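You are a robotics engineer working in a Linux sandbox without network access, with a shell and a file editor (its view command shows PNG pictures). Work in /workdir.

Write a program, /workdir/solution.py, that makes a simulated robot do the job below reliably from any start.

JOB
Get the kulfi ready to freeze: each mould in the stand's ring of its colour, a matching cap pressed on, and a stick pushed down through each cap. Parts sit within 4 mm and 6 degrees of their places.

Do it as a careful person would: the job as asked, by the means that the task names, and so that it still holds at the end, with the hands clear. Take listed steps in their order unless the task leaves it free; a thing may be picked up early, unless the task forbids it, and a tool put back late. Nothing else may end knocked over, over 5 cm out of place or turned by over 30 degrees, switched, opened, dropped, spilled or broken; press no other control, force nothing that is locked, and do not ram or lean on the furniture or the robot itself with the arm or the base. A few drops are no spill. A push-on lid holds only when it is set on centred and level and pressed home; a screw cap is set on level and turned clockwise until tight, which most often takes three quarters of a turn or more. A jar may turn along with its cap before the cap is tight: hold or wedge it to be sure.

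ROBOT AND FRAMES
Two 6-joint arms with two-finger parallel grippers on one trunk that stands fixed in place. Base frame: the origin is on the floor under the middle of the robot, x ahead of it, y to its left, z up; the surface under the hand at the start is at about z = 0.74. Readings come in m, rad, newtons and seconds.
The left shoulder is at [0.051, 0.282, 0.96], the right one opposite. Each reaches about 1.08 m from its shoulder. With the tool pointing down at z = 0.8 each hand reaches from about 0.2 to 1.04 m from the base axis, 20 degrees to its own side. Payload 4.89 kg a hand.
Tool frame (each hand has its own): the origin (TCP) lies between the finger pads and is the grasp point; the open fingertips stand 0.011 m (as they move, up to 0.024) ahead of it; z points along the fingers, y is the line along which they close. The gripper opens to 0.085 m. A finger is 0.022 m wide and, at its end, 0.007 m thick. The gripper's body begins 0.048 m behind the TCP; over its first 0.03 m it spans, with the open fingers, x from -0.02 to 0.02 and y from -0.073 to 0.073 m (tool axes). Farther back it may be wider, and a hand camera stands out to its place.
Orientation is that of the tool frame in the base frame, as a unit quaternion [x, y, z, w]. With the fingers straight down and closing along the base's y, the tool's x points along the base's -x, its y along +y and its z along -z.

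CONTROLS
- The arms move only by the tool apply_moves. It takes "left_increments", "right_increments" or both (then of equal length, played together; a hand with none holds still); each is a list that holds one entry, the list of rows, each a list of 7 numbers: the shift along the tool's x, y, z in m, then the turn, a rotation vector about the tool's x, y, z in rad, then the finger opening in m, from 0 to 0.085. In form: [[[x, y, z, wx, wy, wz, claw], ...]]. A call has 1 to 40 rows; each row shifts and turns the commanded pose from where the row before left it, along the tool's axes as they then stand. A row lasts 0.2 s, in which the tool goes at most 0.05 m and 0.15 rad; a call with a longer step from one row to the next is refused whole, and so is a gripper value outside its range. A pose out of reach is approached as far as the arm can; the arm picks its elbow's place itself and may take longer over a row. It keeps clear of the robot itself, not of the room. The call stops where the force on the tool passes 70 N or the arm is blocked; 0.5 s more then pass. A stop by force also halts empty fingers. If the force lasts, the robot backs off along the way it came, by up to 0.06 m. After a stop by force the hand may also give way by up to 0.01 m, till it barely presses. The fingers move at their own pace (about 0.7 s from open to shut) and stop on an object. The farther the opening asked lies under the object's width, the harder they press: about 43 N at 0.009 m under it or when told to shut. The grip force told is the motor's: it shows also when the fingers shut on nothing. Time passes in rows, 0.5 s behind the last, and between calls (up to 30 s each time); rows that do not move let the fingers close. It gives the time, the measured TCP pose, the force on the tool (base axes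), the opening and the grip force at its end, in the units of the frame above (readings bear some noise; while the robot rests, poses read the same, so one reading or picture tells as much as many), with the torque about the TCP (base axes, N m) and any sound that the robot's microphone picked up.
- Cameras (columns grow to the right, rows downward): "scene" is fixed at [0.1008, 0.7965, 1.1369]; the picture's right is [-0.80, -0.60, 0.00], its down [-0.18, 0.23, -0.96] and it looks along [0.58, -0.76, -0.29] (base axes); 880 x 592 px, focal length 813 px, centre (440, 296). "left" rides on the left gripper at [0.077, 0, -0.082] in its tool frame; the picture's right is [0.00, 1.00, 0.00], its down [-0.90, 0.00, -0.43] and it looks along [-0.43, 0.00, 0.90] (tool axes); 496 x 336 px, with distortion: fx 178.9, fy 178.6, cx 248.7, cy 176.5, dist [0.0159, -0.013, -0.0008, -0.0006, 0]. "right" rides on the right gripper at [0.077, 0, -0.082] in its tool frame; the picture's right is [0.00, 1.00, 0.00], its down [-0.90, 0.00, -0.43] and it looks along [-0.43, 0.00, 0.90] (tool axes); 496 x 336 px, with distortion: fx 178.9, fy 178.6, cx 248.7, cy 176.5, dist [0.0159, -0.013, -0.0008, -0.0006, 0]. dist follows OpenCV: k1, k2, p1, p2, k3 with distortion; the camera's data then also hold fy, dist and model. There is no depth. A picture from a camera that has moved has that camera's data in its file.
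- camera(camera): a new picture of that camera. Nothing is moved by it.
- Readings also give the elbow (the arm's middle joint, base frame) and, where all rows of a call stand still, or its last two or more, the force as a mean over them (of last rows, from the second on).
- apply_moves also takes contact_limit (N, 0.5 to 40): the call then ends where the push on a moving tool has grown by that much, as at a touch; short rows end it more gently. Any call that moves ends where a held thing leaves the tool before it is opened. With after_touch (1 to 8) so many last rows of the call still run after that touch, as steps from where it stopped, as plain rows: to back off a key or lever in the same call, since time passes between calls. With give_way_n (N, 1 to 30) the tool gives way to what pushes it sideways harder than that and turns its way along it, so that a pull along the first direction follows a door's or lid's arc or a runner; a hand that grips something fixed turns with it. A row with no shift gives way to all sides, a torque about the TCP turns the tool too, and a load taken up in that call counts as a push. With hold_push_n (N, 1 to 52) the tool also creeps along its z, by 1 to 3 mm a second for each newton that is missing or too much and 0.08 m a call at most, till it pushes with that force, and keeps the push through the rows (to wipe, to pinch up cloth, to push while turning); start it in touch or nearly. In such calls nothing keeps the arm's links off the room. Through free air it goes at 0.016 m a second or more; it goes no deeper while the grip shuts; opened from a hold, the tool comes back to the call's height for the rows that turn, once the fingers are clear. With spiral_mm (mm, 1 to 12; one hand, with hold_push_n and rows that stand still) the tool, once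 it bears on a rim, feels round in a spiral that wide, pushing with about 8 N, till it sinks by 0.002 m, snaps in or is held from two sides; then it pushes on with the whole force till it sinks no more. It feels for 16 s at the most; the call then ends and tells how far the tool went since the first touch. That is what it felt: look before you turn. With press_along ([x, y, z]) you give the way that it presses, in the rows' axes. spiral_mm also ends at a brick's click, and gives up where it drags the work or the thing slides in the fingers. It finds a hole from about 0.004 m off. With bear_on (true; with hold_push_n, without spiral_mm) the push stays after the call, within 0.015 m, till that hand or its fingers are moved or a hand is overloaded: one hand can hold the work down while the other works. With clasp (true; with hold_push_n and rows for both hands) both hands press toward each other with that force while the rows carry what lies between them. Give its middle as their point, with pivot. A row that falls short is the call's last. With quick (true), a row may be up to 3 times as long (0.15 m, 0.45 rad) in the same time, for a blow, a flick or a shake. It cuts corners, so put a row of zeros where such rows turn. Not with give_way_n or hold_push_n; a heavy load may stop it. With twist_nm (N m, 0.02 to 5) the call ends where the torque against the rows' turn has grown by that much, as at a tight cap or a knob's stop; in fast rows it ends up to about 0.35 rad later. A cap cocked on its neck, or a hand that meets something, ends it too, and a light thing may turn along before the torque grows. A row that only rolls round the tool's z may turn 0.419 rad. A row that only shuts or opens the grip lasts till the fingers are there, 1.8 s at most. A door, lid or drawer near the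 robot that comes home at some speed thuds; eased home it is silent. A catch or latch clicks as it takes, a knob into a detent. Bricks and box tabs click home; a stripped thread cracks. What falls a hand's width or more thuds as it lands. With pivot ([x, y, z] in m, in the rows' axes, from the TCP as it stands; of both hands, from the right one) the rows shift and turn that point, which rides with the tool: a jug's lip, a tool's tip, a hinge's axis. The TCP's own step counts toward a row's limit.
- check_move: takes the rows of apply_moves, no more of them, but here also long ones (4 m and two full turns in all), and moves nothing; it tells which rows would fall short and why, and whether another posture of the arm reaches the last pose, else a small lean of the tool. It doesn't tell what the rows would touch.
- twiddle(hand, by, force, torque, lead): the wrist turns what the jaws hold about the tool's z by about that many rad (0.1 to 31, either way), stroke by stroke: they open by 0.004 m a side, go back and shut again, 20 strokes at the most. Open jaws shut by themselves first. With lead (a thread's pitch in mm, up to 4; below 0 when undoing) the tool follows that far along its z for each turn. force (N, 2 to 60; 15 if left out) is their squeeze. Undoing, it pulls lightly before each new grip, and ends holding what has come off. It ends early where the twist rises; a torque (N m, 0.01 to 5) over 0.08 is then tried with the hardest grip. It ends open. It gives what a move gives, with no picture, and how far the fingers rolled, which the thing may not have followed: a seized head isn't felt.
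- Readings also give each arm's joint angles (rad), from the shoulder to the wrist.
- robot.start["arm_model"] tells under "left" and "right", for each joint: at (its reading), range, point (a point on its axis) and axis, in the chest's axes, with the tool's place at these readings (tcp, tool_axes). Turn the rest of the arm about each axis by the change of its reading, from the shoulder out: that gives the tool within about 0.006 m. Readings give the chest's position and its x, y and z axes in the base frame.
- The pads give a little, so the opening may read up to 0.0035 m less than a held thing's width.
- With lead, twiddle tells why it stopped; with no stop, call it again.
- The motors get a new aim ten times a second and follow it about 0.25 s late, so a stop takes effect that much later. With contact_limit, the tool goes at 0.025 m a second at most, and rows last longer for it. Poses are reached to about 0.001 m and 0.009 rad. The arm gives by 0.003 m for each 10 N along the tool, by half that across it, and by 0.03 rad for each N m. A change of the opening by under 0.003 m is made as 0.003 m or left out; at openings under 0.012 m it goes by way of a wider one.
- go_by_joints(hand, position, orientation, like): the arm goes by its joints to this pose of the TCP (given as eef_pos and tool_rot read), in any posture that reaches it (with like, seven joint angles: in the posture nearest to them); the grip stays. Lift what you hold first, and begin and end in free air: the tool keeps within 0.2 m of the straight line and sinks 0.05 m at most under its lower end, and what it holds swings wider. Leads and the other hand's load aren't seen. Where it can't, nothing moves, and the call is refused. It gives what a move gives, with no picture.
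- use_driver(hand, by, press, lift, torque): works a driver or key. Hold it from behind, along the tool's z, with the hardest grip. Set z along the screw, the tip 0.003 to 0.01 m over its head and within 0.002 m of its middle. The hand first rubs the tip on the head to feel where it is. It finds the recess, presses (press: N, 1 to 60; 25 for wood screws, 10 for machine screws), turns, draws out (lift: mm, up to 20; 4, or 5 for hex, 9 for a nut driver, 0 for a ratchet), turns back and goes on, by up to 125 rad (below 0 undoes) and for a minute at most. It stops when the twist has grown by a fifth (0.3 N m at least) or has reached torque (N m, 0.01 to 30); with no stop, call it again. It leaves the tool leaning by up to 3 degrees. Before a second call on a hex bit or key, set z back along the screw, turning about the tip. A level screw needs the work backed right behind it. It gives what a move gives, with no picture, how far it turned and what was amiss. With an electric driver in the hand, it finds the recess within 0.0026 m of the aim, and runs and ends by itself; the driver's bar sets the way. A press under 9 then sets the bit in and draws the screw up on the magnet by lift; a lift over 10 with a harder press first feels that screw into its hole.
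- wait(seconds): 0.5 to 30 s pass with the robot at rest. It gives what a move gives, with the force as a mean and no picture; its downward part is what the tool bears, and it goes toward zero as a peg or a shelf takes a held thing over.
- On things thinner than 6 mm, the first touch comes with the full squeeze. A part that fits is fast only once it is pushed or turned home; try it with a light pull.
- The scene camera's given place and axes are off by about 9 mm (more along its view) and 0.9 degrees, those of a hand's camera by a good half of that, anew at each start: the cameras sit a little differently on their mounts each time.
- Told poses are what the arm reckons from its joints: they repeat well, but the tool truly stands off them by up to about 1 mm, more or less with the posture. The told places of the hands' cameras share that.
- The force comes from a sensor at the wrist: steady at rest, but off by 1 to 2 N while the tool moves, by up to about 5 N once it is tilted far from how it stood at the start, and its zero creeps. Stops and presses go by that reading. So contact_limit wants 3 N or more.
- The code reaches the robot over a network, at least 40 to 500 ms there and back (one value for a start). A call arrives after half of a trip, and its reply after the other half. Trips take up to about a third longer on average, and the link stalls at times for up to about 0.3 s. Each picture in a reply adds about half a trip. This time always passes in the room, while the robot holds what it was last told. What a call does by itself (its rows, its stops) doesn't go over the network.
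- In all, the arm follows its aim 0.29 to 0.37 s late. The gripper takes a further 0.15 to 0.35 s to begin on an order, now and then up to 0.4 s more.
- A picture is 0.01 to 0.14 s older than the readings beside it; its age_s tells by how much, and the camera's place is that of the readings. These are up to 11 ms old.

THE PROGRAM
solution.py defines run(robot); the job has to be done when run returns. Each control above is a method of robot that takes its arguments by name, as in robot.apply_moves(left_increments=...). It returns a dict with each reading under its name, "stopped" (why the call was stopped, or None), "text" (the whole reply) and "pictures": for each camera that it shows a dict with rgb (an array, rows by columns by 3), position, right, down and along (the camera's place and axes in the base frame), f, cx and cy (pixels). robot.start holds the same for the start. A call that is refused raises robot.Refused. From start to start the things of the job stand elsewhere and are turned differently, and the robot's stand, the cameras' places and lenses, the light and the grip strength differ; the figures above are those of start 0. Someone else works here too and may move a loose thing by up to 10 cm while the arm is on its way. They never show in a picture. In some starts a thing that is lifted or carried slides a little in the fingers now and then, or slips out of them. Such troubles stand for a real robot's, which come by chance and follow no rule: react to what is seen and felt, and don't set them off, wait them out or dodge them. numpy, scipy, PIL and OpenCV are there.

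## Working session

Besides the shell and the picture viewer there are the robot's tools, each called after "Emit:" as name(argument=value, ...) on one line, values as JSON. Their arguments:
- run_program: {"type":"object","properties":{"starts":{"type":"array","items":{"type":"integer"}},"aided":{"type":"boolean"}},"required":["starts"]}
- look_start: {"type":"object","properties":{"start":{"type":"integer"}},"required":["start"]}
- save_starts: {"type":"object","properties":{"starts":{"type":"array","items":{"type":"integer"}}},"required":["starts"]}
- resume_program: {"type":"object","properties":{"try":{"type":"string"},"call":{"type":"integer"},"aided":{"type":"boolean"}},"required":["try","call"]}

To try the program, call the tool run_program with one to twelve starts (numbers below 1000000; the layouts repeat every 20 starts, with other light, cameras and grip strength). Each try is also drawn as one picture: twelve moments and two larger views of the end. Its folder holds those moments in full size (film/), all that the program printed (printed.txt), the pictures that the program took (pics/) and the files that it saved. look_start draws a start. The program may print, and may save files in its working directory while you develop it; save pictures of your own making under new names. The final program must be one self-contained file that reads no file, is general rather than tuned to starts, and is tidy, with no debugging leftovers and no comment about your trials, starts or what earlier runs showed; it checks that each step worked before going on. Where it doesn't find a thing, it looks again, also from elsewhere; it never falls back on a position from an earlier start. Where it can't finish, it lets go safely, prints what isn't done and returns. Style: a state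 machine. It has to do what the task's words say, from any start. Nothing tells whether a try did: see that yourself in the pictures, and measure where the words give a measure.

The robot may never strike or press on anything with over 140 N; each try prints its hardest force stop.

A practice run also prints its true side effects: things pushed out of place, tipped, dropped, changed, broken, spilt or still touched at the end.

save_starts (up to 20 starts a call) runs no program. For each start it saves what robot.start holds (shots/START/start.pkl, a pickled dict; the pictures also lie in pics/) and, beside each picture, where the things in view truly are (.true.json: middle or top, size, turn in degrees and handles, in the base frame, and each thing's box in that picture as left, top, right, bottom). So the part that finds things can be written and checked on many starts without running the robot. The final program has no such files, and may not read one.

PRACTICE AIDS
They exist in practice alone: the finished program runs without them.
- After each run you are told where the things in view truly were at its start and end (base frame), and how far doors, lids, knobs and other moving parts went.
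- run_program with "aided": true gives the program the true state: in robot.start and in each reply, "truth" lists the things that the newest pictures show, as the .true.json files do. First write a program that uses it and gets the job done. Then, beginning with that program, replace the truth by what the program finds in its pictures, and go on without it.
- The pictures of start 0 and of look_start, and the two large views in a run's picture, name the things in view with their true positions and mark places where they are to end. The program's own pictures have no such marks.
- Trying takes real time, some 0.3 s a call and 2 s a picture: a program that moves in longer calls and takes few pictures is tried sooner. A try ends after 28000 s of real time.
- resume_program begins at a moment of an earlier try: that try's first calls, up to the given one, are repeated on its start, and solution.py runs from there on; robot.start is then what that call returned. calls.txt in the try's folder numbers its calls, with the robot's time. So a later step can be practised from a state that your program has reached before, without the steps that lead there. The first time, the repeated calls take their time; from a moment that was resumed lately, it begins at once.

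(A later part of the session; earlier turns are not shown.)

```bash
cd /workdir; cat src/b_vision.py src/b_xparts.py
```

```text
# ------------------------------------------------------------------ pictures

COLOURS = ("pink", "green", "orange")
WHITE, WOOD = 3, 4


class View:
    """A hand camera's picture, with the camera's place corrected by its measured mount."""

    def __init__(self, picture, arm):
        self.arm, self.tool, self.gap = arm, arm.pose, float(arm.reading("grip_width"))
        self.raw = np.asarray(picture["rgb"], np.uint8)
        self.told_place = np.array(picture["position"], float)
        self.told_axes = Rotation.from_matrix(
            np.array([picture["right"], picture["down"], picture["along"]], float).T).as_matrix()
        self.focal = np.array([picture["f"], picture.get("fy", picture["f"])], float)
        self.centre = np.array([picture["cx"], picture["cy"]], float)
        self.dist = np.array(picture.get("dist", np.zeros(5)), float)
        self.remount(arm.mount)
        self.develop()

    def remount(self, mount):
        self.place = self.told_place + self.told_axes @ mount[:3]
        self.axes = self.told_axes @ Rotation.from_rotvec(mount[3:]).as_matrix()

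    def develop(self):
        """White-balance the picture, rate each pixel's colour and mask the fingers."""
        self.rgb = self.raw * self.arm.balance.astype(np.float32)
        r, g, b = cv2.split(cv2.GaussianBlur(self.rgb, (0, 0), 0.7))
        total = r + g + b + 20
        low, high = np.minimum(np.minimum(r, g), b), np.maximum(np.maximum(r, g), b)
        vivid = np.maximum(((r - g) / self.rgb.mean() - 0.42) / 0.2, ((r - b) / (r + 12) - 0.56) / 0.14)
        self.tints = np.clip(np.dstack([
            np.minimum(0.6 * (r - g), b - g) / total / 0.06,
            (g - np.maximum(r, b)) / total / 0.08,
            np.minimum(vivid, np.minimum(g - b, r - 1.2 * g) / total / 0.03),
            np.minimum((low / (high + 5) - 0.72) / 0.12, (low - 45) / 25),
            ((g - b) / self.rgb.mean() - 0.25) / 0.15]), 0, 1)
        self.tints[..., WOOD] *= 1 - self.tints[..., :3].max(-1)
        self.straw = (2 * g - r - b) / total / 0.03
        self.shade = np.log((cv2.merge([r, g, b]) + 15) / (self.rgb.mean() + 15))
        half = self.gap / 2
        edge = np.array([[0.013, half - 0.002, 0.027 - 0.3 * half], [0.013, half + 0.011, 0.027 - 0.3 * half],
                         [0.015, half + 0.02, 0.005 - 0.3 * half], [0.018, 0.056 + 0.45 * half, -0.035 - 0.3 * half],
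                         [0.018, 0.075, -0.075], [0.035, max(half - 0.009, 0.0), -0.075],
                         [-0.013, max(half - 0.002, 0.0), 0.02 - 0.3 * half]])
        self.clear = np.ones(self.raw.shape[:2], np.uint8)
        for side in (1, -1):
            outline = self.project(self.tool.outer(edge * [1, side, 1]))
            cv2.fillPoly(self.clear, [np.round(outline).astype(np.int32)], 0)
        self.clear[[0, 1, -2, -1]] = self.clear[:, [0, 1, -2, -1]] = self.clear[-45:] = 0

    def project(self, points):
        q = (points - self.place) @ self.axes
        x, y = np.moveaxis(q[..., :2] / np.maximum(q[..., 2:], 1e-3), -1, 0)
        k1, k2, p1, p2, k3 = self.dist
        rr = np.minimum(x * x + y * y, 3.5)
        gain = 1 + rr * (k1 + rr * (k2 + rr * k3))
        bent = [x * gain + 2 * p1 * x * y + p2 * (rr + 2 * x * x),
                y * gain + 2 * p2 * x * y + p1 * (rr + 2 * y * y)]
        return np.stack(bent, -1) * self.focal + self.centre

    def sight(self, pixel):
        """The direction in which a pixel looks."""
        matrix = np.array([[self.focal[0], 0, self.centre[0]], [0, self.focal[1], self.centre[1]], [0, 0, 1]])
        return unit(self.axes @ [*cv2.undistortPoints(np.reshape(pixel, (1, 1, 2)), matrix, self.dist).ravel(), 1])

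    def sees(self, pixels):
        """Which pixels lie in the picture and clear of the fingers."""
        column, row = np.moveaxis(np.clip(np.round(pixels), 0, np.array(self.clear.shape[::-1]) - 1), -1, 0)
        return self.clear[row.astype(int), column.astype(int)] > 0

    def sample(self, image, pixels):
        where = [pixels[..., 1], pixels[..., 0]]
        return np.stack([map_coordinates(image[..., k], where, order=1, mode="nearest")
                         for k in range(image.shape[2])], -1)

    def cover(self, drums):
        """For each pixel, the top of the tallest drum that it shows, or zero."""
        tops = np.zeros(self.clear.shape, np.float32)
        for rims in sorted((drum.rims() for drum in drums), key=lambda rims: rims[:, 2].max()):
            cv2.fillConvexPoly(tops, cv2.convexHull(np.round(self.project(rims)).astype(np.int32)), rims[:, 2].max())
        return tops


class Grid:
    """A level grid over the work area, onto which pictures are laid."""

    def __init__(self, low=(0.28, -0.60), high=(1.06, 0.85), pitch=0.003):
        self.pitch = pitch
        self.xy = np.stack(np.meshgrid(np.arange(low[0], high[0], pitch), np.arange(low[1], high[1], pitch),
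                                       indexing="ij"), -1)

    def points(self, z):
        return np.dstack([self.xy, np.full(self.xy.shape[:2], z)])

    def lay(self, view, image, z):
        """The image on the plane at this height, and where it is really seen."""
        pixels = view.project(self.points(z)).astype(np.float32)
        return np.atleast_3d(cv2.remap(image, pixels, None, cv2.INTER_LINEAR)), view.sees(pixels).astype(np.float32)

    def ring_mean(self, values, seen, inner, outer):
        """Around each cell, the mean over a ring and the share of that ring which is seen."""
        span = int(outer / self.pitch) + 1
        radius = np.hypot(*np.mgrid[-span:span + 1, -span:span + 1]) * self.pitch
        kernel = ((radius >= inner) & (radius <= outer)).astype(np.float32)
        kernel /= kernel.sum()
        share = cv2.filter2D(seen, -1, kernel, borderType=cv2.BORDER_CONSTANT)
        total = cv2.filter2D(values * seen[..., None], -1, kernel, borderType=cv2.BORDER_CONSTANT)
        return total.reshape(values.shape) / np.maximum(share, 0.3)[..., None], share

    def peaks(self, score, floor, spacing, most=24):
        """(value, xy) of the local maxima, best first."""
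        score, found = score.copy(), []
        while score.max() > floor and len(found) < most:
            cell = np.unravel_index(score.argmax(), score.shape)
            found.append((float(score[cell]), self.xy[cell]))
            score[apart(self.xy, self.xy[cell]) < spacing] = floor
        return found


# ------------------------------------------------------------------ fitting outlines

class Drum(NamedTuple):
    """A solid cylinder, from `low` to `high` along its axis."""
    origin: np.ndarray
    axis: np.ndarray
    radius: float
    low: float
    high: float

    def rims(self):
        return np.concatenate([circle(self.origin + h * self.axis, self.axis, self.radius, 24) for h in (self.low, self.high)])

    def grown(self, margin):
        return Drum(self.origin, self.axis, self.radius + margin, self.low - margin, self.high)

    def blocks(self, eye, points, skin=0.0004):
        """Whether the drum lies before each point, and whether on its line of sight at all."""
        start, ray = eye - self.origin, points - eye
        rise, height = ray @ self.axis, start @ self.axis
        rise = np.where(abs(rise) < 1e-9, 1e-9, rise)
        ends = np.sort([(self.low + skin - height) / rise, (self.high - skin - height) / rise], axis=0)
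        start, ray = start - height * self.axis, ray - rise[:, None] * self.axis
        square = np.maximum((ray * ray).sum(-1), 1e-12)
        nearest = -(ray @ start) / square
        room = (self.radius - skin) ** 2 - (start @ start - nearest ** 2 * square)
        half = np.sqrt(np.maximum(room, 0) / square)
        enter, leave = np.maximum(ends[0], nearest - half), np.minimum(ends[1], nearest + half)
        hit = (room > 0) & (enter < leave) & (leave > 0)
        return hit & (enter < 1), hit


class Obstacles:
    """Drums on a table, which other things have to keep clear of."""

    def __init__(self, drums, table):
        self.origin, self.axis, self.radius, self.low, self.high = map(np.array, zip(*drums))
        self.table = table

    def distance(self, points):
        offset = points[..., None, :] - self.origin
        along = (offset * self.axis).sum(-1)
        beside = np.sqrt(((offset ** 2).sum(-1) - along ** 2).clip(0)) - self.radius
        return np.hypot(beside.clip(0), np.maximum(self.low - along, along - self.high).clip(0)).min(-1)

    def room(self, middles, radii):
        return np.minimum(self.distance(middles), middles[..., 2] - self.table) - radii


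def blocked(drums, eye, points):
    before, in_line = np.zeros((2, len(points)), bool)
    for drum in drums:
        a, b = drum.blocks(eye, points)
        before, in_line = before | a, in_line | b
    return before, in_line


def circle(centre, axis, radius, count=48):
    return centre + radius * swing(axis).apply(level(np.arange(count) * 2 * np.pi / count))


@dataclass
class Contour:
    """A circular edge of a model. Where it lies against one of the `own` drums it is left out."""
    points: np.ndarray
    tint: int = None
    own: tuple = ()


def find_edges(view, pixels, normals, tint, reach):
    """For each pixel, how far out along its normal the edge lies, and whether there is one."""
    steps = np.arange(-reach - 1, reach + 1.01, 0.25)
    line = pixels[:, None] + steps[:, None] * normals[:, None]
    profile = np.sqrt(view.sample(view.rgb, line) + 10)
    strength = np.linalg.norm(gaussian_filter1d(profile, 2.5, axis=1, order=1, mode="nearest"), axis=-1) * 4
    if tint is not None:
        tinted = view.sample(view.tints[..., tint:tint + 1], line)[..., 0]
        fall = -gaussian_filter1d(tinted, 4, axis=1, order=1, mode="nearest") * 4
        strength *= np.clip(fall / 0.08, 0.15, 1)
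    strength, steps = strength[:, 3:-3], steps[3:-3]
    best = strength.argmax(1)
    inside = (best > 0) & (best < len(steps) - 1)
    best = best.clip(1, len(steps) - 2)
    before, peak, after = (strength[np.arange(len(best)), best + k] for k in (-1, 0, 1))
    offset = steps[best] + 0.125 * (before - after) / np.minimum(before - 2 * peak + after, -1e-9)
    return offset, inside & (peak > 0.3)


@dataclass
class Fit:
    values: np.ndarray
    support: float
    count: int


def fit_outlines(views, model, guess, leeway, reaches, screens=()):
    """Fit model(values, view) -> (contours, drums) to the edges in the views.

    `leeway` tells how far each value may plausibly lie from the guess; `screens` may hide the model."""
    values = guess = np.array(guess, float)
    support, count = 0.0, 0
    for reach in reaches:
        marks, count = [], 0
        for view in views:
            contours, drums = model(values, view)
            for index, contour in enumerate(contours):
                pixels = view.project(contour.points)
                along = np.roll(pixels, -1, 0) - np.roll(pixels, 1, 0)
                normals = unit(along[:, ::-1] * [1, -1])
                normals *= np.sign(((pixels - pixels.mean(0)) * normals).sum())
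                shown = view.sees(pixels) & ~blocked([*drums, *screens], view.place, contour.points)[0]
                shown &= ~blocked(contour.own, view.place, contour.points)[1]
                if shown.any():
                    offset, sharp = find_edges(view, pixels[shown], normals[shown], contour.tint, reach)
                    kept = np.flatnonzero(shown)[sharp]
                    marks.append((view, index, kept, pixels[kept] + offset[sharp, None] * normals[kept], normals[kept]))
                    count += int(shown.sum())
        if sum(len(mark[2]) for mark in marks) < 12:
            return Fit(values, 0.0, count)

        def misses(trial):
            shapes = {view: model(trial, view)[0] for view in views}
            return np.concatenate([((view.project(shapes[view][index].points[kept]) - edge) * normal).sum(-1)
                                   for view, index, kept, edge, normal in marks])

        gaps = misses(values)
        slopes = np.stack([(misses(values + 1e-6 * e) - gaps) / 1e-6 for e in np.eye(len(values))], -1) * leeway
        step = np.zeros(len(values))
        for scale in np.geomspace(reach, 0.12 * reach + 0.1, 8):
            weight = 1 / (1 + ((gaps + slopes @ step) / scale) ** 2)
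            step = np.linalg.solve((slopes.T * weight) @ slopes + np.eye(len(step)),
                                   -(slopes.T * weight) @ gaps - (values - guess) / leeway)
        values = values + step * leeway
        support = float((abs(gaps + slopes @ step) < 0.7).sum() / count)
    return Fit(values, support, count)


# ------------------------------------------------------------------ the stand

TABLE_HEIGHT = 0.74
PLATE_RISE, PLATE_RADIUS, BASE_RADIUS = 0.078, 0.090, 0.076
RING_PITCH, RING_RADIUS, HOLE_RADIUS = 0.062, 0.0272, 0.0205
MOULD_RADIUS, MOULD_LENGTH, RIM_RISE = 0.022, 0.098, 0.026
FLANGE_RADIUS, FLANGE_TOP, FLANGE_FOOT = 0.0244, -0.024, -0.026
CAP_RADIUS, CAP_SKIRT, CAP_SEAT = 0.0238, 0.0125, 0.0025
BOSS_RADIUS, BORE_RADIUS, BOSS_HEIGHT = 0.007, 0.005, 0.0078
STICK_RADIUS, STICK_LENGTH, STICK_PROUD = 0.003, 0.125, 0.047
HOLDER_FLOOR, HOLDER_TOP, HOLDER_PITCH = 0.008, 0.038, 0.036
EMPTY, FILLED, CAPPED, FINISHED = range(4)
MOULD, CAP, STICK = range(3)
KINDS, LENGTHS = ("mould", "cap", "stick"), (MOULD_LENGTH, CAP_SKIRT, STICK_LENGTH)
USUAL_HEIGHTS = (PLATE_RISE + RIM_RISE, 0.019, HOLDER_FLOOR + STICK_LENGTH)


@dataclass
class Stand:
    """The plate's middle, the bearing of the first ring, and how far each ring has got."""
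    centre: np.ndarray
    angle: float
    stages: list = field(default_factory=lambda: [EMPTY] * 6)

    @property
    def table(self):
        return self.centre[2] - PLATE_RISE

    def rings(self):
        return self.centre + RING_PITCH * level(self.angle + np.arange(6) * np.pi / 3)

    def moved(self, values):
        return Stand(np.array(values[:3]), float(values[3]), self.stages)

    def load(self, k):
        """The drums that stand in ring k."""
        rim = self.rings()[k] + RIM_RISE * UP
        boss = CAP_SEAT + BOSS_HEIGHT
        return [Drum(rim, UP, MOULD_RADIUS, -RIM_RISE, 0), Drum(rim, UP, CAP_RADIUS, CAP_SEAT - CAP_SKIRT, CAP_SEAT),
                Drum(rim, UP, STICK_RADIUS + 0.001, 0, boss + STICK_PROUD)][:self.stages[k]]

    def screens(self):
        """The drums by which the stand hides what lies around it."""
        return [Drum(self.centre, UP, PLATE_RADIUS, -PLATE_RISE, 0)] + [d for k in range(6) for d in self.load(k)]

    def frame(self):
        """The drums that make up the stand itself."""
        return [Drum(self.centre, UP, PLATE_RADIUS, -0.004, 0), Drum(self.centre, UP, 0.01, -PLATE_RISE, 0.023),
                Drum(self.centre, UP, BASE_RADIUS, -PLATE_RISE, 0.005 - PLATE_RISE)]

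    def backdrop(self, colour):
        """Drums that cover the rings of this colour."""
        return [Drum(ring, UP, RING_RADIUS + 0.001, -0.002, 0.001) for ring in self.rings()[colour::3]]

    def parts(self):
< truncated lines 316-326 >
... ring in enumerate(self.rings()):
            drums += self.load(k)
            contours.append(Contour(circle(ring, UP, RING_RADIUS), k % 3))
        return contours, drums


def fit_stand(view, stand, height_leeway, reaches, screens=()):
    fit = fit_outlines([view], lambda values, _: stand.moved(values).shape(), [*stand.centre, stand.angle],
                       np.array([0.01, 0.01, height_leeway, 0.1]), reaches, screens)
    return stand.moved(fit.values), fit


def find_stand(view, stand, height_leeway=0.0002, screens=()):
    """The stand as this view shows it, wherever it is, or None."""
    grid = Grid()
    low, seen = grid.lay(view, view.tints, stand.centre[2])
    rings = grid.ring_mean(low, seen, HOLE_RADIUS - 0.002, RING_RADIUS + 0.002)[0]
    loads = grid.ring_mean(*grid.lay(view, view.tints, stand.centre[2] + 0.02), 0, MOULD_RADIUS)[0]
    white = grid.ring_mean(low, seen, 0, 0.032)[0][..., WHITE]
    angles = stand.angle + np.radians(np.arange(-90, 90, 6))
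    scores = np.zeros((len(angles), *white.shape), np.float32)
    for score, angle in zip(scores, angles):
        for k, stage in enumerate(stand.stages):
            shift = np.round(RING_PITCH * level(angle + k * np.pi / 3)[:2] / grid.pitch).astype(int)
            response = np.minimum((rings if stage == EMPTY else loads)[..., k % 3], 0.7)
            score += np.roll(response, -shift, (0, 1)) * (0.4 + 0.6 * white) / 4.2
    for _, xy in grid.peaks(scores.max(0), 0.25, 0.03)[:3]:
        angle = angles[scores[:, apart(grid.xy, xy) == 0].argmax()]
        found, fit = fit_stand(view, stand.moved([*xy, stand.centre[2], angle]), height_leeway, (6, 4, 3, 2), screens)
        if fit.support > 0.6 and fit.count > 120:
            return found
    return None


def solve_mount(arm, views, stand):
    """Measure how the camera sits on the hand from views of the stand; the stand, or None."""
    sights = [(view, find_stand(view, stand, 0.01)) for view in views]
    sights = [(view, view.project(seen.rings()), seen) for view, seen in sights if seen]
    if len(sights) < len(views) - 1:
        return None
    leeway = np.array([0.006, 0.006, 0.012, 0.012, 0.012, 0.012, 0.05, 0.05, 0.0003, 0.3])
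    guess = np.array([*np.zeros(6), *sights[-1][2].centre[:2], stand.centre[2], sights[-1][2].angle])

    def model(values, view):
        view.remount(values[:6])
        return stand.moved(values[6:])

    def misses(values):
        gaps = [view.project(model(values, view).rings()) - pixels for view, pixels, _ in sights]
        return np.concatenate([*np.reshape(gaps, (len(gaps), -1)), 0.3 * (values - guess) / leeway])

    rough = least_squares(misses, guess, x_scale=leeway)
    if abs(rough.fun).max() > 2.5:
        return None
    fit = fit_outlines(views, lambda values, view: model(values, view).shape(), rough.x, leeway, (2, 1.5))
    if fit.support < 0.7:
        return None
    arm.mount, stand = fit.values[:6], stand.moved(fit.values[6:])
    plate = np.median([view.sample(view.raw, view.project(circle(stand.centre, UP, 0.025))) for view in views], (0, 1))
    arm.balance = plate.mean() / plate
    return stand


# ------------------------------------------------------------------ the loose parts

@dataclass(frozen=True, eq=False)
class Part:
    """A part, placed by its head: a mould's rim, a cap's top face, a stick's upper end."""
    kind: int
    colour: int
    head: np.ndarray
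    axis: np.ndarray
    fallen: bool = False

    @property
    def name(self):
        return "stick" if self.kind == STICK else f"{COLOURS[self.colour]} {KINDS[self.kind]}"

    @property
    def foot(self):
        return self.head - LENGTHS[self.kind] * self.axis

    @property
    def middle(self):
        return (self.head + self.foot) / 2

    @property
    def tilt(self):
        return np.arccos(np.clip(self.axis[2], -1, 1))

    @property
    def lowest(self):
        return min(drum.rims()[:, 2].min() for drum in self.solids())

    def placed(self, head, axis):
        return replace(self, head=head, axis=axis)

    def reversed(self):
        return self.placed(self.foot, -self.axis)

    def held_at(self, pose):
        """From the base frame to the frame of a tool at this pose."""
        return self.placed(pose.inner(self.head), pose.r.inv().apply(self.axis))

    def carried_to(self, pose):
        """From the frame of a tool at this pose to the base frame."""
        return self.placed(pose.outer(self.head), pose.r.apply(self.axis))

    def drums(self):
        sizes = {MOULD: [(MOULD_RADIUS - 0.0005, FLANGE_TOP, 0), (FLANGE_RADIUS, FLANGE_FOOT, FLANGE_TOP)],
                 CAP: [(CAP_RADIUS, -CAP_SKIRT, 0), (BOSS_RADIUS, 0, BOSS_HEIGHT)],
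                 STICK: [(STICK_RADIUS, -STICK_LENGTH, 0)]}[self.kind]
        return [Drum(self.head, self.axis, *size) for size in sizes]

    def solids(self):
        """Drums that hold all of the part."""
        steps = [(0.020, -0.05, -0.026), (0.016, -0.074, -0.05), (0.012, -MOULD_LENGTH, -0.074)] * (self.kind == MOULD)
        return self.drums() + [Drum(self.head, self.axis, *step) for step in steps]

    def screens(self):
        """The drums by which the part hides other things, with some margin."""
        return [drum.grown(0.003) for drum in self.solids()]

    def shape(self, backdrop=()):
        """The outline of a mould or cap, save where it lies against a backdrop of its own colour."""
        drums = self.drums()
        body, own = drums[0], [*drums, *backdrop]
        edges = [(0, body.radius)]
        edges += [(FLANGE_TOP, FLANGE_RADIUS), (FLANGE_FOOT, FLANGE_RADIUS)] if self.kind == MOULD else [(body.low, body.radius)]
        contours = [Contour(circle(self.head + h * self.axis, self.axis, r), self.colour, own) for h, r in edges]
        if self.kind == CAP:
            contours.append(Contour(circle(self.head + BOSS_HEIGHT * self.axis, self.axis, BORE_RADIUS, 24)))
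        return contours, drums


def fit_part(views, part, shift, tilt, reaches, screens=(), backdrop=()):
    """A mould or cap fitted to the views; it may lie about `shift` (x, y, z) and `tilt` from the guess."""
    frame = swing(part.axis)

    def placed(values):
        return part.placed(values[:3], frame.apply(unit(np.array([*values[3:], 1.0]))))

    fit = fit_outlines(views, lambda values, _: placed(values).shape(backdrop), [*part.head, 0, 0],
                       np.array([*shift, tilt, tilt]), reaches, screens)
    return placed(fit.values), fit


def wall_tint(view, mould, screens):
    """How much of its colour a slanting view shows where a mould's wall should be."""
    wall = circle(mould.head - 0.003 * mould.axis, mould.axis, MOULD_RADIUS - 0.0018)
    tints = view.sample(view.tints, view.project(wall))[:, mould.colour]
    return np.average(tints, weights=1.001 - blocked(screens, view.place, wall)[0])


def shaft_cover(view, cap):
    """How fully something that rises from a cap's bore hides the cap's colour in a slanting view."""
    mouth = cap.head + BOSS_HEIGHT * UP
    lanes = np.outer(np.linspace(-0.002, 0.002, 5), unit(np.cross(UP, mouth - view.place)))
    pixels = view.project(mouth + np.linspace(0.003, 0.009, 7)[:, None, None] * UP + lanes)
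    return (1 - view.sample(view.tints, pixels)[..., cap.colour]).mean(0).max() * view.sees(pixels).all()


def lay_beside(stand, view, grid, z):
    """A view's tints on the grid, leaving out what the stand hides."""
    tints, seen = grid.lay(view, view.tints[..., :4], z)
    hidden = blocked(stand.screens(), view.place, grid.points(z).reshape(-1, 3))[0]
    return tints, seen * ~hidden.reshape(seen.shape)


def find_discs(views, kind, stand):
    """The upright moulds or caps that the views may show beside the stand, likeliest first."""
    grid = Grid()
    head = stand.table + USUAL_HEIGHTS[kind]
    middle = head - (0.012, 0.006)[kind]
    total, weight = 0.0, 0.0
    for view in views:
        tints, seen = lay_beside(stand, view, grid, middle)
        inside, share = grid.ring_mean(tints, seen, 0, 0.024)
        around = grid.ring_mean(tints, seen, 0.036, 0.044)[0]
        total += (inside - 0.7 * around - 0.7 * around[..., WHITE:]) * share[..., None] ** 2
        weight += share[..., None] ** 2
    score = total / np.maximum(weight, 0.8) * (apart(grid.xy, stand.centre) > PLATE_RADIUS)[..., None]
    found = []
    for colour in range(3):
        for _, xy in grid.peaks(score[..., colour], 0.22, 0.03)[:8]:
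            part, fit = fit_part(views, Part(kind, colour, np.array([*xy, head]), UP), (0.005, 0.005, (0.0003, 0.003)[kind]),
                                 (0.003, 0.1)[kind], (5, 4, 3, 2, 1.5), stand.screens())
            found.append((fit.support * min(1.0, fit.count / 150), part))
    kept = []
    for support, part in sorted(found, key=lambda entry: -entry[0]):
        if support > 0.33 and all(apart(part.head, other.head) > 0.025 for other in kept):
            kept.append(part)
    return kept


def find_lodgers(views, stand):
    """The moulds that stand in rings which are thought to be empty."""
    found, screens = [], [drum for k in range(6) for drum in stand.load(k)]
    for k, colour in product([k for k in range(6) if stand.stages[k] == EMPTY], range(3)):
        mould = replace(stand.seated(MOULD, k), colour=colour)
        tints = [wall_tint(view, mould, screens) for view in views if view.sees(view.project(mould.solids()[0].rims())).all()]
        if min(tints, default=0) > 0.7:
            found.append(mould)
    return found


def stick_scores(views, grid, head, bed=None):
    """How much each cell looks, in its two best views, like an upright stick ending at `head` (in wood at `bed`)."""
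    scores = []
    for view in views:
        side = 0.0065 * unit(np.cross(UP, grid.points(0) - view.place))
        ridges, shown = [], []
        for drop in (-0.016, -0.008, *np.linspace(0.002, 0.065, 8)):
            pixels = [view.project(grid.points(head - drop) + k * side).astype(np.float32) for k in (-1, 0, 1)]
            left, middle, right = (cv2.remap(view.straw, p, None, cv2.INTER_LINEAR) for p in pixels)
            ridges.append(np.tanh(middle - np.maximum(left, right)).clip(-0.3))
            shown.append(view.sees(pixels[1]))
        score = np.mean(ridges[2:], 0) - 0.6 * np.mean(ridges[:2], 0).clip(0)
        if bed is not None:
            score *= grid.ring_mean(*grid.lay(view, view.tints[..., WOOD:], bed), 0.005, 0.011)[0][..., 0]
        oblique = np.clip(apart(grid.xy, view.place) / (view.place[2] - head) / 0.25, 0, 1) * np.all(shown, 0)
        scores.append(oblique * np.sqrt(score.clip(0)))
    return (np.sort(scores, 0)[-2:].prod(0) ** (1 / min(len(views), 2))).astype(np.float32)


def find_sticks(views, stand, rigour):
    """The sticks that stand in a row in their holder, likeliest first."""
    grid, head = Grid(pitch=0.002), stand.table + USUAL_HEIGHTS[STICK]
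    score = stick_scores(views, grid, head, stand.table + HOLDER_TOP)
    score *= apart(grid.xy, stand.centre) > PLATE_RADIUS
    votes = cv2.dilate(score, np.ones((3, 3))) ** 4
    best, slots = 0.0, []
    for angle in np.radians(np.arange(0, 180, 1.5)):
        steps = np.round(np.outer(np.arange(6) - 2.5, level(angle)[:2]) * HOLDER_PITCH / grid.pitch).astype(int)
        row = sum(np.roll(votes, -step, (0, 1)) for step in steps)
        if row.max() > best:
            best, slots = row.max(), grid.xy[np.unravel_index(row.argmax(), row.shape)] + steps * grid.pitch
    found = [peak for slot in slots for peak in grid.peaks(score * (apart(grid.xy, slot) < 0.005), 0.58 * rigour, 0.02)]
    return [Part(STICK, None, np.array([*xy, head]), UP) for _, xy in sorted(found, key=lambda p: -p[0])]


def refine_stick(views, stick):
    """An upright stick measured again near where it is thought to be, and its score."""
    grid = Grid(stick.head[:2] - 0.012, stick.head[:2] + 0.012, 0.0005)
    score = stick_scores(views, grid, stick.head[2])
    weight = (score - 0.85 * score.max()).clip(0) + 1e-12
    xy = (grid.xy * weight[..., None]).sum((0, 1)) / weight.sum()
    return stick.placed(np.array([*xy, stick.head[2]]), UP), float(score.max())


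def held_tip(view, stick):
    """Where a held stick's tip is, seen against the white plate and at the depth expected, or None."""
    tip, shaft = view.project(np.array([stick.foot, stick.foot + 0.02 * stick.axis]))
    along = unit(tip - shaft)
    across = along[::-1] * [1, -1]
    rows, columns = np.arange(-24, 20, 0.25), np.arange(-9, 9.01, 0.25)
    patch = view.sample(view.rgb, tip + rows[:, None, None] * along + columns[:, None] * across)
    yellow = (patch[..., 0] - patch[..., 2]) / np.median(patch)
    radius = STICK_RADIUS * view.focal[0] / np.linalg.norm(stick.foot - view.place)
    half = int(round(4 * radius))
    gap = half + 8
    smooth = gaussian_filter1d(yellow, 3, axis=1, mode="nearest")
    ridge = (smooth[:, gap:-gap] - np.maximum(smooth[:, :-2 * gap], smooth[:, 2 * gap:])).clip(0)
    total = np.cumsum(ridge, 0) / 20
    end = 2 * total[20:-20] - total[:-40] - total[40:]
    row, column = np.add(np.unravel_index(end.argmax(), end.shape), (20, gap))
    if end.max() < 0.1:
        return None
    slope = gaussian_filter1d(yellow[max(row - 24, 0):row - 6].mean(0), 2, order=1, mode="nearest")
    middle = np.mean([steepest(-sign * slope, columns, column + sign * half) for sign in (-1, 1)])
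    profile = yellow[:, abs(columns - middle) <= 1.3].mean(1)
    last = steepest(-gaussian_filter1d(profile, 2, order=1, mode="nearest"), rows, row)
    overhang = radius * (1 - np.linalg.norm(np.cross(unit(stick.foot - view.place), stick.axis)))
    sight = view.sight(tip + (last - overhang) * along + middle * across)
    return view.place + sight * ((stick.foot - view.place) @ stick.axis) / (sight @ stick.axis)


def steepest(slope, places, near):
    """The middle of the slope's peak close to an index."""
    window = slice(max(near - 10, 0), near + 11)
    weight = (slope[window] - 0.5 * slope[window].max()).clip(0) + 1e-12
    return weight @ places[window] / weight.sum()


def find_card(views, stand):
    """Drums that cover the card which leans back behind the parts, found by its long white front edge."""
    grid = Grid(pitch=0.005)
    tints, seen = map(np.array, zip(*(lay_beside(stand, view, grid, stand.table) for view in views)))
    white = (tints[..., WHITE] * seen).sum(0) / (seen.sum(0) + 0.5)
    edge = (np.roll(white, -1, 0) - np.roll(white, 2, 0) > 0.55) & (grid.xy[..., 0] > stand.centre[0])
    edge = cv2.morphologyEx(edge.astype(np.uint8), cv2.MORPH_CLOSE, np.ones((1, 15)))
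    count, labels, boxes, _ = cv2.connectedComponentsWithStats(edge)
    fronts = [labels == k for k in range(1, count) if boxes[k, cv2.CC_STAT_WIDTH] * grid.pitch > 0.2]
    feet = [grid.xy[front[:, j].argmax(), j] for front in fronts[:1] for j in np.flatnonzero(front.any(0))[::2]]
    return [Drum(np.array([x + 0.012, y, stand.table]), unit(np.array([0.45, 0.0, 1.0])), 0.012, 0, 0.28) for x, y in feet]
```

```bash
cd /workdir; cat src/b_ystrays.py src/c_arm.py
```

```text
# ------------------------------------------------------------------ parts that have fallen

def evolve(rate, middles, axes, shift, turn, rounds=16, brood=120):
    """The best (rating, middle, axis) bred from these poses, with steps that shrink from `shift` and `turn`."""
    dice = np.random.default_rng(0)
    for scale in np.geomspace(1, 0.06, rounds):
        best = np.argsort(-rate(middles, axes))[:brood // 8]
        parents = np.concatenate([best, dice.choice(best, brood)])
        noise = dice.normal(size=(2, len(parents), 3)) * scale * (np.arange(len(parents)) >= len(best))[:, None]
        middles, axes = middles[parents] + shift * noise[0], unit(axes[parents] + turn * noise[1])
    return float(rate(middles[:1], axes[:1])[0]), middles[0], axes[0]


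def directions(count):
    """Unit vectors spread evenly over the sphere, from below to above."""
    height = np.linspace(-1, 1, count)
    return level(2.39996 * np.arange(count)) * np.sqrt(1 - height ** 2)[:, None] + np.outer(height, UP)


class Hunt:
    """A search of some views for one kind of part, lying any way, among the stand and the known parts."""

    def __init__(self, views, kind, colour, stand, parts):
        self.views, self.kind, self.colour, self.stand = tuple(views), kind, colour, stand
        plate, *solids = stand.frame() + [drum for part in parts for drum in part.solids()]
        self.obstacles = Obstacles(solids, stand.table)
        self.tops = [np.where(view.clear, view.cover(drum.grown(0.001) for drum in (plate, *solids)), np.float32(9))
                     for view in views]

    def overlap(self, middles, axes, cores):
        """How deep each pose reaches into other things, by the (place along the axis, radius) of some cores."""
        along, radii = np.transpose(cores)
        return (radii - self.obstacles.distance(middles[:, None] + along[:, None] * axes[:, None])).clip(0).max(1)

    def visible(self, index, pixels, heights):
        return cv2.remap(self.tops[index], pixels, None, cv2.INTER_NEAREST, borderValue=9) < heights + 0.002

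    def volume(self, grid, heights):
        """The mean of the views' clues at each height and cell."""
        total, count = np.zeros((2, len(heights), *grid.xy.shape[:2]), np.float32)
        for index, view in enumerate(self.views):
            clues = self.clues(index)
            for layer, z in enumerate(heights):
                pixels = view.project(grid.points(z)).astype(np.float32)
                seen = self.visible(index, pixels, z)
                total[layer] += seen * cv2.remap(clues, pixels, None, cv2.INTER_LINEAR)
                count[layer] += seen
        return total / (count + 1.5)

    def find(self, middle, *spans):
        """The distinct (rating, part) within any of these (x, y) spans of a point, best first; one is a full match."""
        fits, found = [fit for span in spans for fit in self.fits(middle[:2] - span, middle[:2] + span)], []
        for rating, middle, axis in sorted(fits, key=lambda fit: -fit[0]):
            if all(np.linalg.norm(middle - part.middle) > 0.04 for _, part in found):
                found.append((rating, Part(self.kind, self.colour, middle + axis * LENGTHS[self.kind] / 2, axis, True)))
        return found


class DiscHunt(Hunt):
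    """Finds a mould or a cap by how well its silhouette fills the patches of its colour."""
    LEAD, LIKELY, SURE = 0.08, 0.3, 0.45
    PROFILES = ((0.049, 0.022), (0.024, 0.0235), (-0.049, 0.008)), ((0.0063, CAP_RADIUS), (-0.0063, CAP_RADIUS))
    CORES = ((0.03, 0.015), (0.01, 0.015), (-0.01, 0.011), (-0.03, 0.007)), ((0.006, 0.001),)

    def __init__(self, views, kind, colour, stand, parts):
        super().__init__(views, kind, colour, stand, parts)
        alike = [drum for part in parts if part.colour == colour for drum in part.screens()]
        alike += [drum.grown(0.001) for drum in stand.backdrop(colour)]
        self.tints = [np.clip(2 * view.tints[..., colour], 0, 1) for view in views]
        self.fresh = [tint * (view.cover(alike) == 0) * view.clear for view, tint in zip(views, self.tints)]

    def clues(self, index):
        return cv2.GaussianBlur(self.fresh[index], (0, 0), 3)

    def rate(self, gains, middles, axes):
        across = unit(np.cross(axes, [0.48, 0.64, 0.6]))
        turns = level(np.arange(14) * np.pi / 7)
        spokes = turns[:, :1] * across[:, None] + turns[:, 1:2] * np.cross(axes, across)[:, None]
        points = np.concatenate([(middles + h * axes)[:, None] + r * spokes for h, r in self.PROFILES[self.kind]], 1)
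        rating = np.zeros(len(axes))
        for view, gain, corner in gains:
            for k, pixels in enumerate(np.round((view.project(points) - corner) * 8).astype(np.int32)):
                inside = cv2.fillConvexPoly(np.zeros(gain.shape, np.uint8), cv2.convexHull(pixels), 1, shift=3)
                rating[k] += cv2.mean(gain, inside)[0] * cv2.countNonZero(inside) / len(gains)
        sunk = (self.stand.table - 0.002 - points[..., 2].min(1)).clip(0)
        return rating - 20 * (sunk + self.overlap(middles, axes, self.CORES[self.kind]))

    def gains(self, middle):
        """For each view, a window that tells what a silhouette around this point gains by covering each pixel."""
        gains, (span, area) = [], ((0.11, 0.0027), (0.065, 0.0018))[self.kind]
        for index, view in enumerate(self.views):
            scale, pixel = view.focal[0] / ((middle - view.place) @ view.axes[:, 2]), view.project(middle)
            if view.sees(pixel):
                corner = np.maximum(pixel - span * scale, 0).astype(int)
                window = tuple(slice(low, int(mid + span * scale)) for low, mid in zip(corner[::-1], pixel[::-1]))
                open_to_view = self.tops[index][window] < middle[2] + 0.01
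                gain = self.fresh[index][window] - (1 - self.tints[index][window]) * open_to_view
                gains.append((view, (gain / (area * scale ** 2)).astype(np.float32), corner))
        return gains

    def fit(self, middle, passes=3):
        axis, spread = UP, 0.15 * LENGTHS[self.kind] + 0.004
        for _ in range(passes):
            gains, jitter = self.gains(middle), np.random.default_rng(0).normal(size=(300, 3)) * spread
            rating, middle, axis = evolve(lambda *poses: self.rate(gains, *poses), np.vstack([middle, middle + jitter]),
                                          np.vstack([axis, directions(300)]), spread, 0.35)
        return rating, middle, axis

    def fits(self, low, high):
        grid, heights = Grid(low, high, 0.005), self.stand.table + np.arange(0.012, 0.125, 0.008)
        volume = self.volume(grid, heights)
        return [self.fit(np.array([*xy, heights[volume[:, apart(grid.xy, xy) == 0].argmax()]]))
                for _, xy in grid.peaks(volume.max(0), 0.25, 0.04, 4)]


def ridge(left, middle, right):
    """How much the colours across a line look like a stick before anything else, from 0 to 1."""
    contrast = np.sqrt(((middle - left) * (middle - right)).mean(-1).clip(0))
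    r, g, b = np.moveaxis(middle, -1, 0)
    straw = np.minimum.reduce([(r - g) / 0.06, (0.4 - r + g) / 0.1, (g - b - 0.6 * (r - g)) / 0.05, (g + 0.55) / 0.25])
    return straw.clip(0, 1) * contrast / (contrast + 0.1)


class StickHunt(Hunt):
    """Finds a stick by the ridge that it draws in each view and that the hunt `before` did not show."""
    LEAD, LIKELY, SURE = 0.12, 0.5, 0.72
    ALONG = (np.arange(40) - 19.5) * STICK_LENGTH / 32

    def __init__(self, views, stand, parts, before=None):
        super().__init__(views, STICK, None, stand, parts)
        self.before = before

    def clues(self, index):
        shade, best = self.views[index].shade, 0.0
        for way in level(np.arange(12) * np.pi / 12)[:, :2]:
            brush = cv2.line(np.zeros((11, 11), np.float32), *np.round(5 + np.outer([-5, 5], way)).astype(int).tolist(), 1)
            middle = cv2.filter2D(shade, -1, brush / brush.sum())
            side = np.round(4.2 * way * [1, -1]).astype(int)
            best = np.maximum(best, ridge(np.roll(middle, side, (0, 1)), middle, np.roll(middle, -side, (0, 1))))
        return best.astype(np.float32)

    def ridges(self, middles, axes):
        """For ten stretches of each line, the end ones beyond the stick: the views' ridges summed, and their number."""
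        points, total, count = middles[:, None] + self.ALONG[:, None] * axes[:, None], 0.0, 0.0
        for index, view in enumerate(self.views):
            pixels = view.project(points)
            way = pixels[:, -1:] - pixels[:, :1]
            radius = STICK_RADIUS * view.focal[0] / np.linalg.norm(points - view.place, axis=-1, keepdims=True)
            lines = [(pixels + offset * unit(way)[..., ::-1] * [1, -1]).astype(np.float32)
                     for offset in (-radius - 2.5, -0.8 * radius, 0, 0.8 * radius, radius + 2.5)]
            seen = self.visible(index, lines[2], points[..., 2]).reshape(-1, 10, 4).mean(2) > 0.7
            seen &= np.linalg.norm(way, axis=-1) > 16
            if seen.any():
                left, *inner, right = (cv2.remap(view.shade, line, None, cv2.INTER_LINEAR).reshape(-1, 10, 4, 3).mean(2)
                                       for line in lines)
                marks = ridge(left, np.array(inner), right)
                total = total + seen * (0.7 * marks.max(0) + 0.3 * marks[1])
            count = count + seen
        return total, count

    def rate(self, middles, axes):
        total, count = self.ridges(middles, axes)
        old, old_count = self.before.ridges(middles, axes)
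        marks = (total - count * np.maximum(0.1, old / (old_count + 0.5))) / (count + 1.5)
        lowest = middles[:, 2] - abs(axes[:, 2]) * STICK_LENGTH / 2 - self.stand.table
        afloat = (10 * (lowest - 0.014)).clip(0, 0.25) * (apart(middles, self.stand.centre) > PLATE_RADIUS + 0.03)
        return 2 * marks[:, 1:-1].mean(1) - 0.6 * marks[:, [0, -1]].max(1).clip(0) - 20 * (0.002 - lowest).clip(0) - afloat

    def fits(self, low, high):
        grid, heights, axes = Grid(low, high), self.stand.table + np.arange(0.003, 0.12, 0.004), directions(1600)[800:]
        volume = self.volume(grid, heights) - self.before.volume(grid, heights)
        origin, pitch = np.array([heights[0], *low]), np.array([0.004, grid.pitch, grid.pitch])
        seeds, fits = [], []
        for _, xy in grid.peaks(volume.max(0), 0.05, 0.02, 100):
            point = np.array([*xy, heights[volume[:, apart(grid.xy, xy) == 0].argmax()]])
            line = point + np.linspace(-0.05, 0.05, 25)[:, None, None] * axes
            marks = map_coordinates(volume, np.moveaxis((line[..., [2, 0, 1]] - origin) / pitch, -1, 0), order=1).mean(0)
            seeds.append((marks.max(), point, axes[marks.argmax()]))
        for _, point, axis in sorted(seeds, key=lambda seed: -seed[0]):
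            if len(fits) < 12 and sum(np.linalg.norm(point - fit[1]) < 0.06 for fit in fits) < 4:
                middles = point + np.outer(np.linspace(-0.05, 0.05, 41), axis)
                fits.append(evolve(self.rate, middles, np.tile(axis, (41, 1)), 0.005, 0.08))
        return fits


def bore_shade(views, cap):
    """How much darker the views are at the mouth of a cap's bore than around it."""
    shades = []
    for view in views:
        mouth = cap.head + (BOSS_HEIGHT if (view.place - cap.head) @ cap.axis > 0 else -CAP_SEAT) * cap.axis
        inner, outer = (view.project(circle(mouth, cap.axis, radius, 12)) for radius in (0.002, 0.0075))
        if view.sees(outer).all():
            shades.append(np.percentile(view.sample(view.shade, outer).mean(-1), 30) - view.sample(view.shade, inner).mean())
    return np.mean(shades or [0.0])


# ------------------------------------------------------------------ the arms

FINGERTIP = 0.024


class Arm:
    """One arm with its gripper and camera."""
    HAND, WRIST, SIDE_STEP, LINKS = 0.242, 0.1, 0.133, 0.817
    SWEET_SPOT = unit(np.array([-0.14, 0.0, 1.0]))
    LENS = np.array([0.077, 0.0, -0.082])
    BODY = ((0, 0, -0.075, 0.03), (0, 0, -0.115, 0.045), (0, 0, -0.175, 0.045), (-0.05, 0, -0.095, 0.023),
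            (0.05, 0, -0.11, 0.025), (0.082, 0, -0.095, 0.028))

    def __init__(self, robot, side):
        self.robot, self.side = robot, side
        self.reply = robot.start
        chest = np.array(robot.start["chest position"])
        self.base = chest + np.array(robot.start["arm_model"][side]["point"][0])
        self.aim = self.pose
        self.opening = 0.085
        self.snapped = False
        self.mount = np.zeros(6)
        self.balance = np.ones(3)

    def reading(self, name):
        return np.array(self.reply[f"{self.side}_{name}"])

    @property
    def pose(self):
        return Pose(self.reading("eef_pos"), Rotation.from_quat(self.reading("tool_rot")))

    def outward(self, point):
        return bearing(point - self.base)

    def plane(self, pose):
        """Bearing of the upright plane in which the arm's long links lie."""
        wrist = pose.p + self.HAND * pose.back
        return self.outward(wrist) + np.arcsin(min(1.0, self.SIDE_STEP / apart(wrist, self.base)))

    def heading(self, pose):
        """The tool's heading, counted so that the last joint's stop is never crossed."""
        facing = bearing((swing(pose.back).inv() * pose.r).apply([-1.0, 0.0, 0.0]))
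        return self.plane(pose) + wrap(facing - self.plane(pose))

    def wrist(self, pose):
        """The places of the wrist's three joints, from the hand inward."""
        normal, last = level(self.plane(pose) + np.pi / 2), pose.p + self.HAND * pose.back
        middle = last - self.WRIST * unit(np.cross(normal, pose.back))
        return np.array([last, middle, middle + self.SIDE_STEP * normal])

    def spare(self, pose):
        """How much reach is left at this pose; below zero where it cannot be taken."""
        plane, wrist = self.plane(pose), self.wrist(pose)
        if abs(self.heading(pose) - plane) > 2.8 or abs(level(plane + np.pi / 2) @ pose.back) > 0.85:
            return -1.0
        span = np.linalg.norm(wrist[-1] - self.base)
        off_body = np.hypot(wrist[:, 0], (np.sign(self.base[1]) * wrist[:, 1]).clip(0)) - (0.215, 0.215, 0.14)
        return min(self.LINKS - 0.012 - span, span - 0.3, off_body.min())

    def spheres(self, pose, opening):
        """The middles and the radii of spheres that cover the gripper, its camera and the wrist."""
        half = opening / 2
        tip = FINGERTIP - 7.2 * half ** 2
        finger = np.array([[0.006, half + 0.004, tip - 0.006, 0.006], [-0.006, half + 0.004, tip - 0.006, 0.006],
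                           [0, half + 0.008, tip - 0.024, 0.012], [0, half + 0.014, tip - 0.044, 0.015],
                           [0, 0.036 + 0.45 * half, -0.056, 0.02]])
        hand = np.concatenate([finger, finger * [1, -1, 1, 1], self.BODY])
        return np.concatenate([pose.outer(hand[:, :3]), self.wrist(pose)]), np.append(hand[:, 3], [0.06] * 3)

    def viewpoint(self, target, r, height, through=None):
        """The pose of this attitude and height that shows the target above the fingers, or behind a held point."""
        lens, ray = r.apply(self.LENS), r.apply(self.SWEET_SPOT if through is None else through - self.LENS)
        return Pose(target - lens + ray * (height + lens[2] - target[2]) / ray[2], r)

    def path(self, start, goal, step):
        turn = [self.heading(start), self.heading(goal)]
        tilt = [swing(start.back).as_rotvec(), swing(goal.back).as_rotvec()]
        angle = np.hypot(turn[1] - turn[0], np.linalg.norm(tilt[1] - tilt[0]))
        count = int(max(np.linalg.norm(goal.p - start.p) / step, angle / 0.12)) + 1
        return [Pose(start.p + t * (goal.p - start.p),
                     Rotation.from_rotvec(tilt[0] + t * (tilt[1] - tilt[0]))
                     * attitude(turn[0] + t * (turn[1] - turn[0])))
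                for t in np.arange(1, count + 1) / count]

    def send(self, poses, **options):
        """One call that leads the tool through the poses; why it stopped, if it did."""
        rows, last = [], self.aim
        for pose in poses:
            turn = (last.r.inv() * pose.r).as_rotvec()
            rows.append([*last.inner(pose.p).tolist(), *turn.tolist(), float(self.opening)])
            last = pose
        self.reply = self.robot.apply_moves(**{f"{self.side}_increments": [rows]}, **options)
        self.aim = last
        self.snapped |= "snap" in str(self.reply.get("heard"))
        stopped = self.reply["stopped"]
        if stopped and "left the tool" in stopped:
            self.aim = self.pose
            raise Setback(f"the part slipped out of the {self.side} hand")
        return stopped

    def move(self, *goals, step=0.04, exact=True):
        """Go through free air along straight legs; unless `exact`, as far as the arm gets will do."""
        if exact and self.spare(goals[-1]) < -0.01:
            raise Setback(f"a goal is out of the {self.side} hand's reach")
        for _ in range(3):
            poses = [self.aim]
            for goal in goals:
                poses += self.path(poses[-1], goal, step)
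            poses = poses[1:] + poses[-1:]
            for first in range(0, len(poses), 40):
                stopped = self.send(poses[first:first + 40])
                if stopped:
                    self.aim = self.pose
                    raise Setback(f"the {self.side} hand was stopped: {stopped}")
            miss, twist = np.linalg.norm(self.pose.p - self.aim.p), (self.pose.r.inv() * self.aim.r).magnitude()
            if miss < 0.0015 and twist < 0.015:
                return
            self.aim, goals = Pose(self.pose.p, self.aim.r if twist < 0.015 else self.pose.r), goals[-1:]
        if exact:
            raise Setback(f"the {self.side} hand fell short of its goal")

    def rise(self, start, height):
        """Go to a pose close by and from there straight up, to this height at least."""
        self.move(start, start.at_height(max(height, start.p[2])), step=0.015, exact=False)

    def sag(self, pose):
        """How much deeper than usual the hand hangs below the TCP at this attitude."""
        middles, radii = self.spheres(pose, self.opening)
        return max(pose.p[2] - (middles[:, 2] - radii).min() - 0.03, 0.0)

    def travel(self, goal, height):
        """Go up to this height, across and down."""
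        height += max(self.sag(self.aim), self.sag(goal))
        legs = [self.aim.at_height(height)] * bool(self.aim.p[2] < height - 0.001)
        legs += [goal.at_height(height)] * bool(goal.p[2] < height - 0.001)
        self.move(*legs, goal, step=0.025 if self.holding else 0.04)

    def feel(self, goal, limit):
        """Go straight toward the goal until something pushes back; whether something did."""
        start, way = self.aim.p, goal.p - self.aim.p
        length = np.linalg.norm(way)
        if length < 1e-6 or not self.send(self.path(self.aim, goal, max(0.003, length / 38)), contact_limit=limit):
            return False
        self.aim = Pose(start + unit(way) * ((self.pose.p - start) @ unit(way)), goal.r)
        return True

    def spiral(self, width):
        """Feel round on a rim for the way in."""
        self.send([self.aim] * 3, hold_push_n=8, spiral_mm=width, press_along=self.aim.r.inv().apply(-UP).tolist())
        self.aim = self.pose

    def trimmed(self, goal, point):
        """The goal, shifted to make up for how far a held point now stands sideways of its aim."""
        return goal.shifted((self.aim.outer(point) - self.pose.outer(point)) * [1, 1, 0])

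    def grip(self, opening):
        self.opening = opening
        self.send([self.aim] * 2)

    @property
    def holding(self):
        return self.opening + 0.002 < self.reading("grip_width") < self.opening + 0.016

    def look(self):
        picture = self.robot.camera(camera=self.side)["pictures"][self.side]
        return View(picture, self)
```

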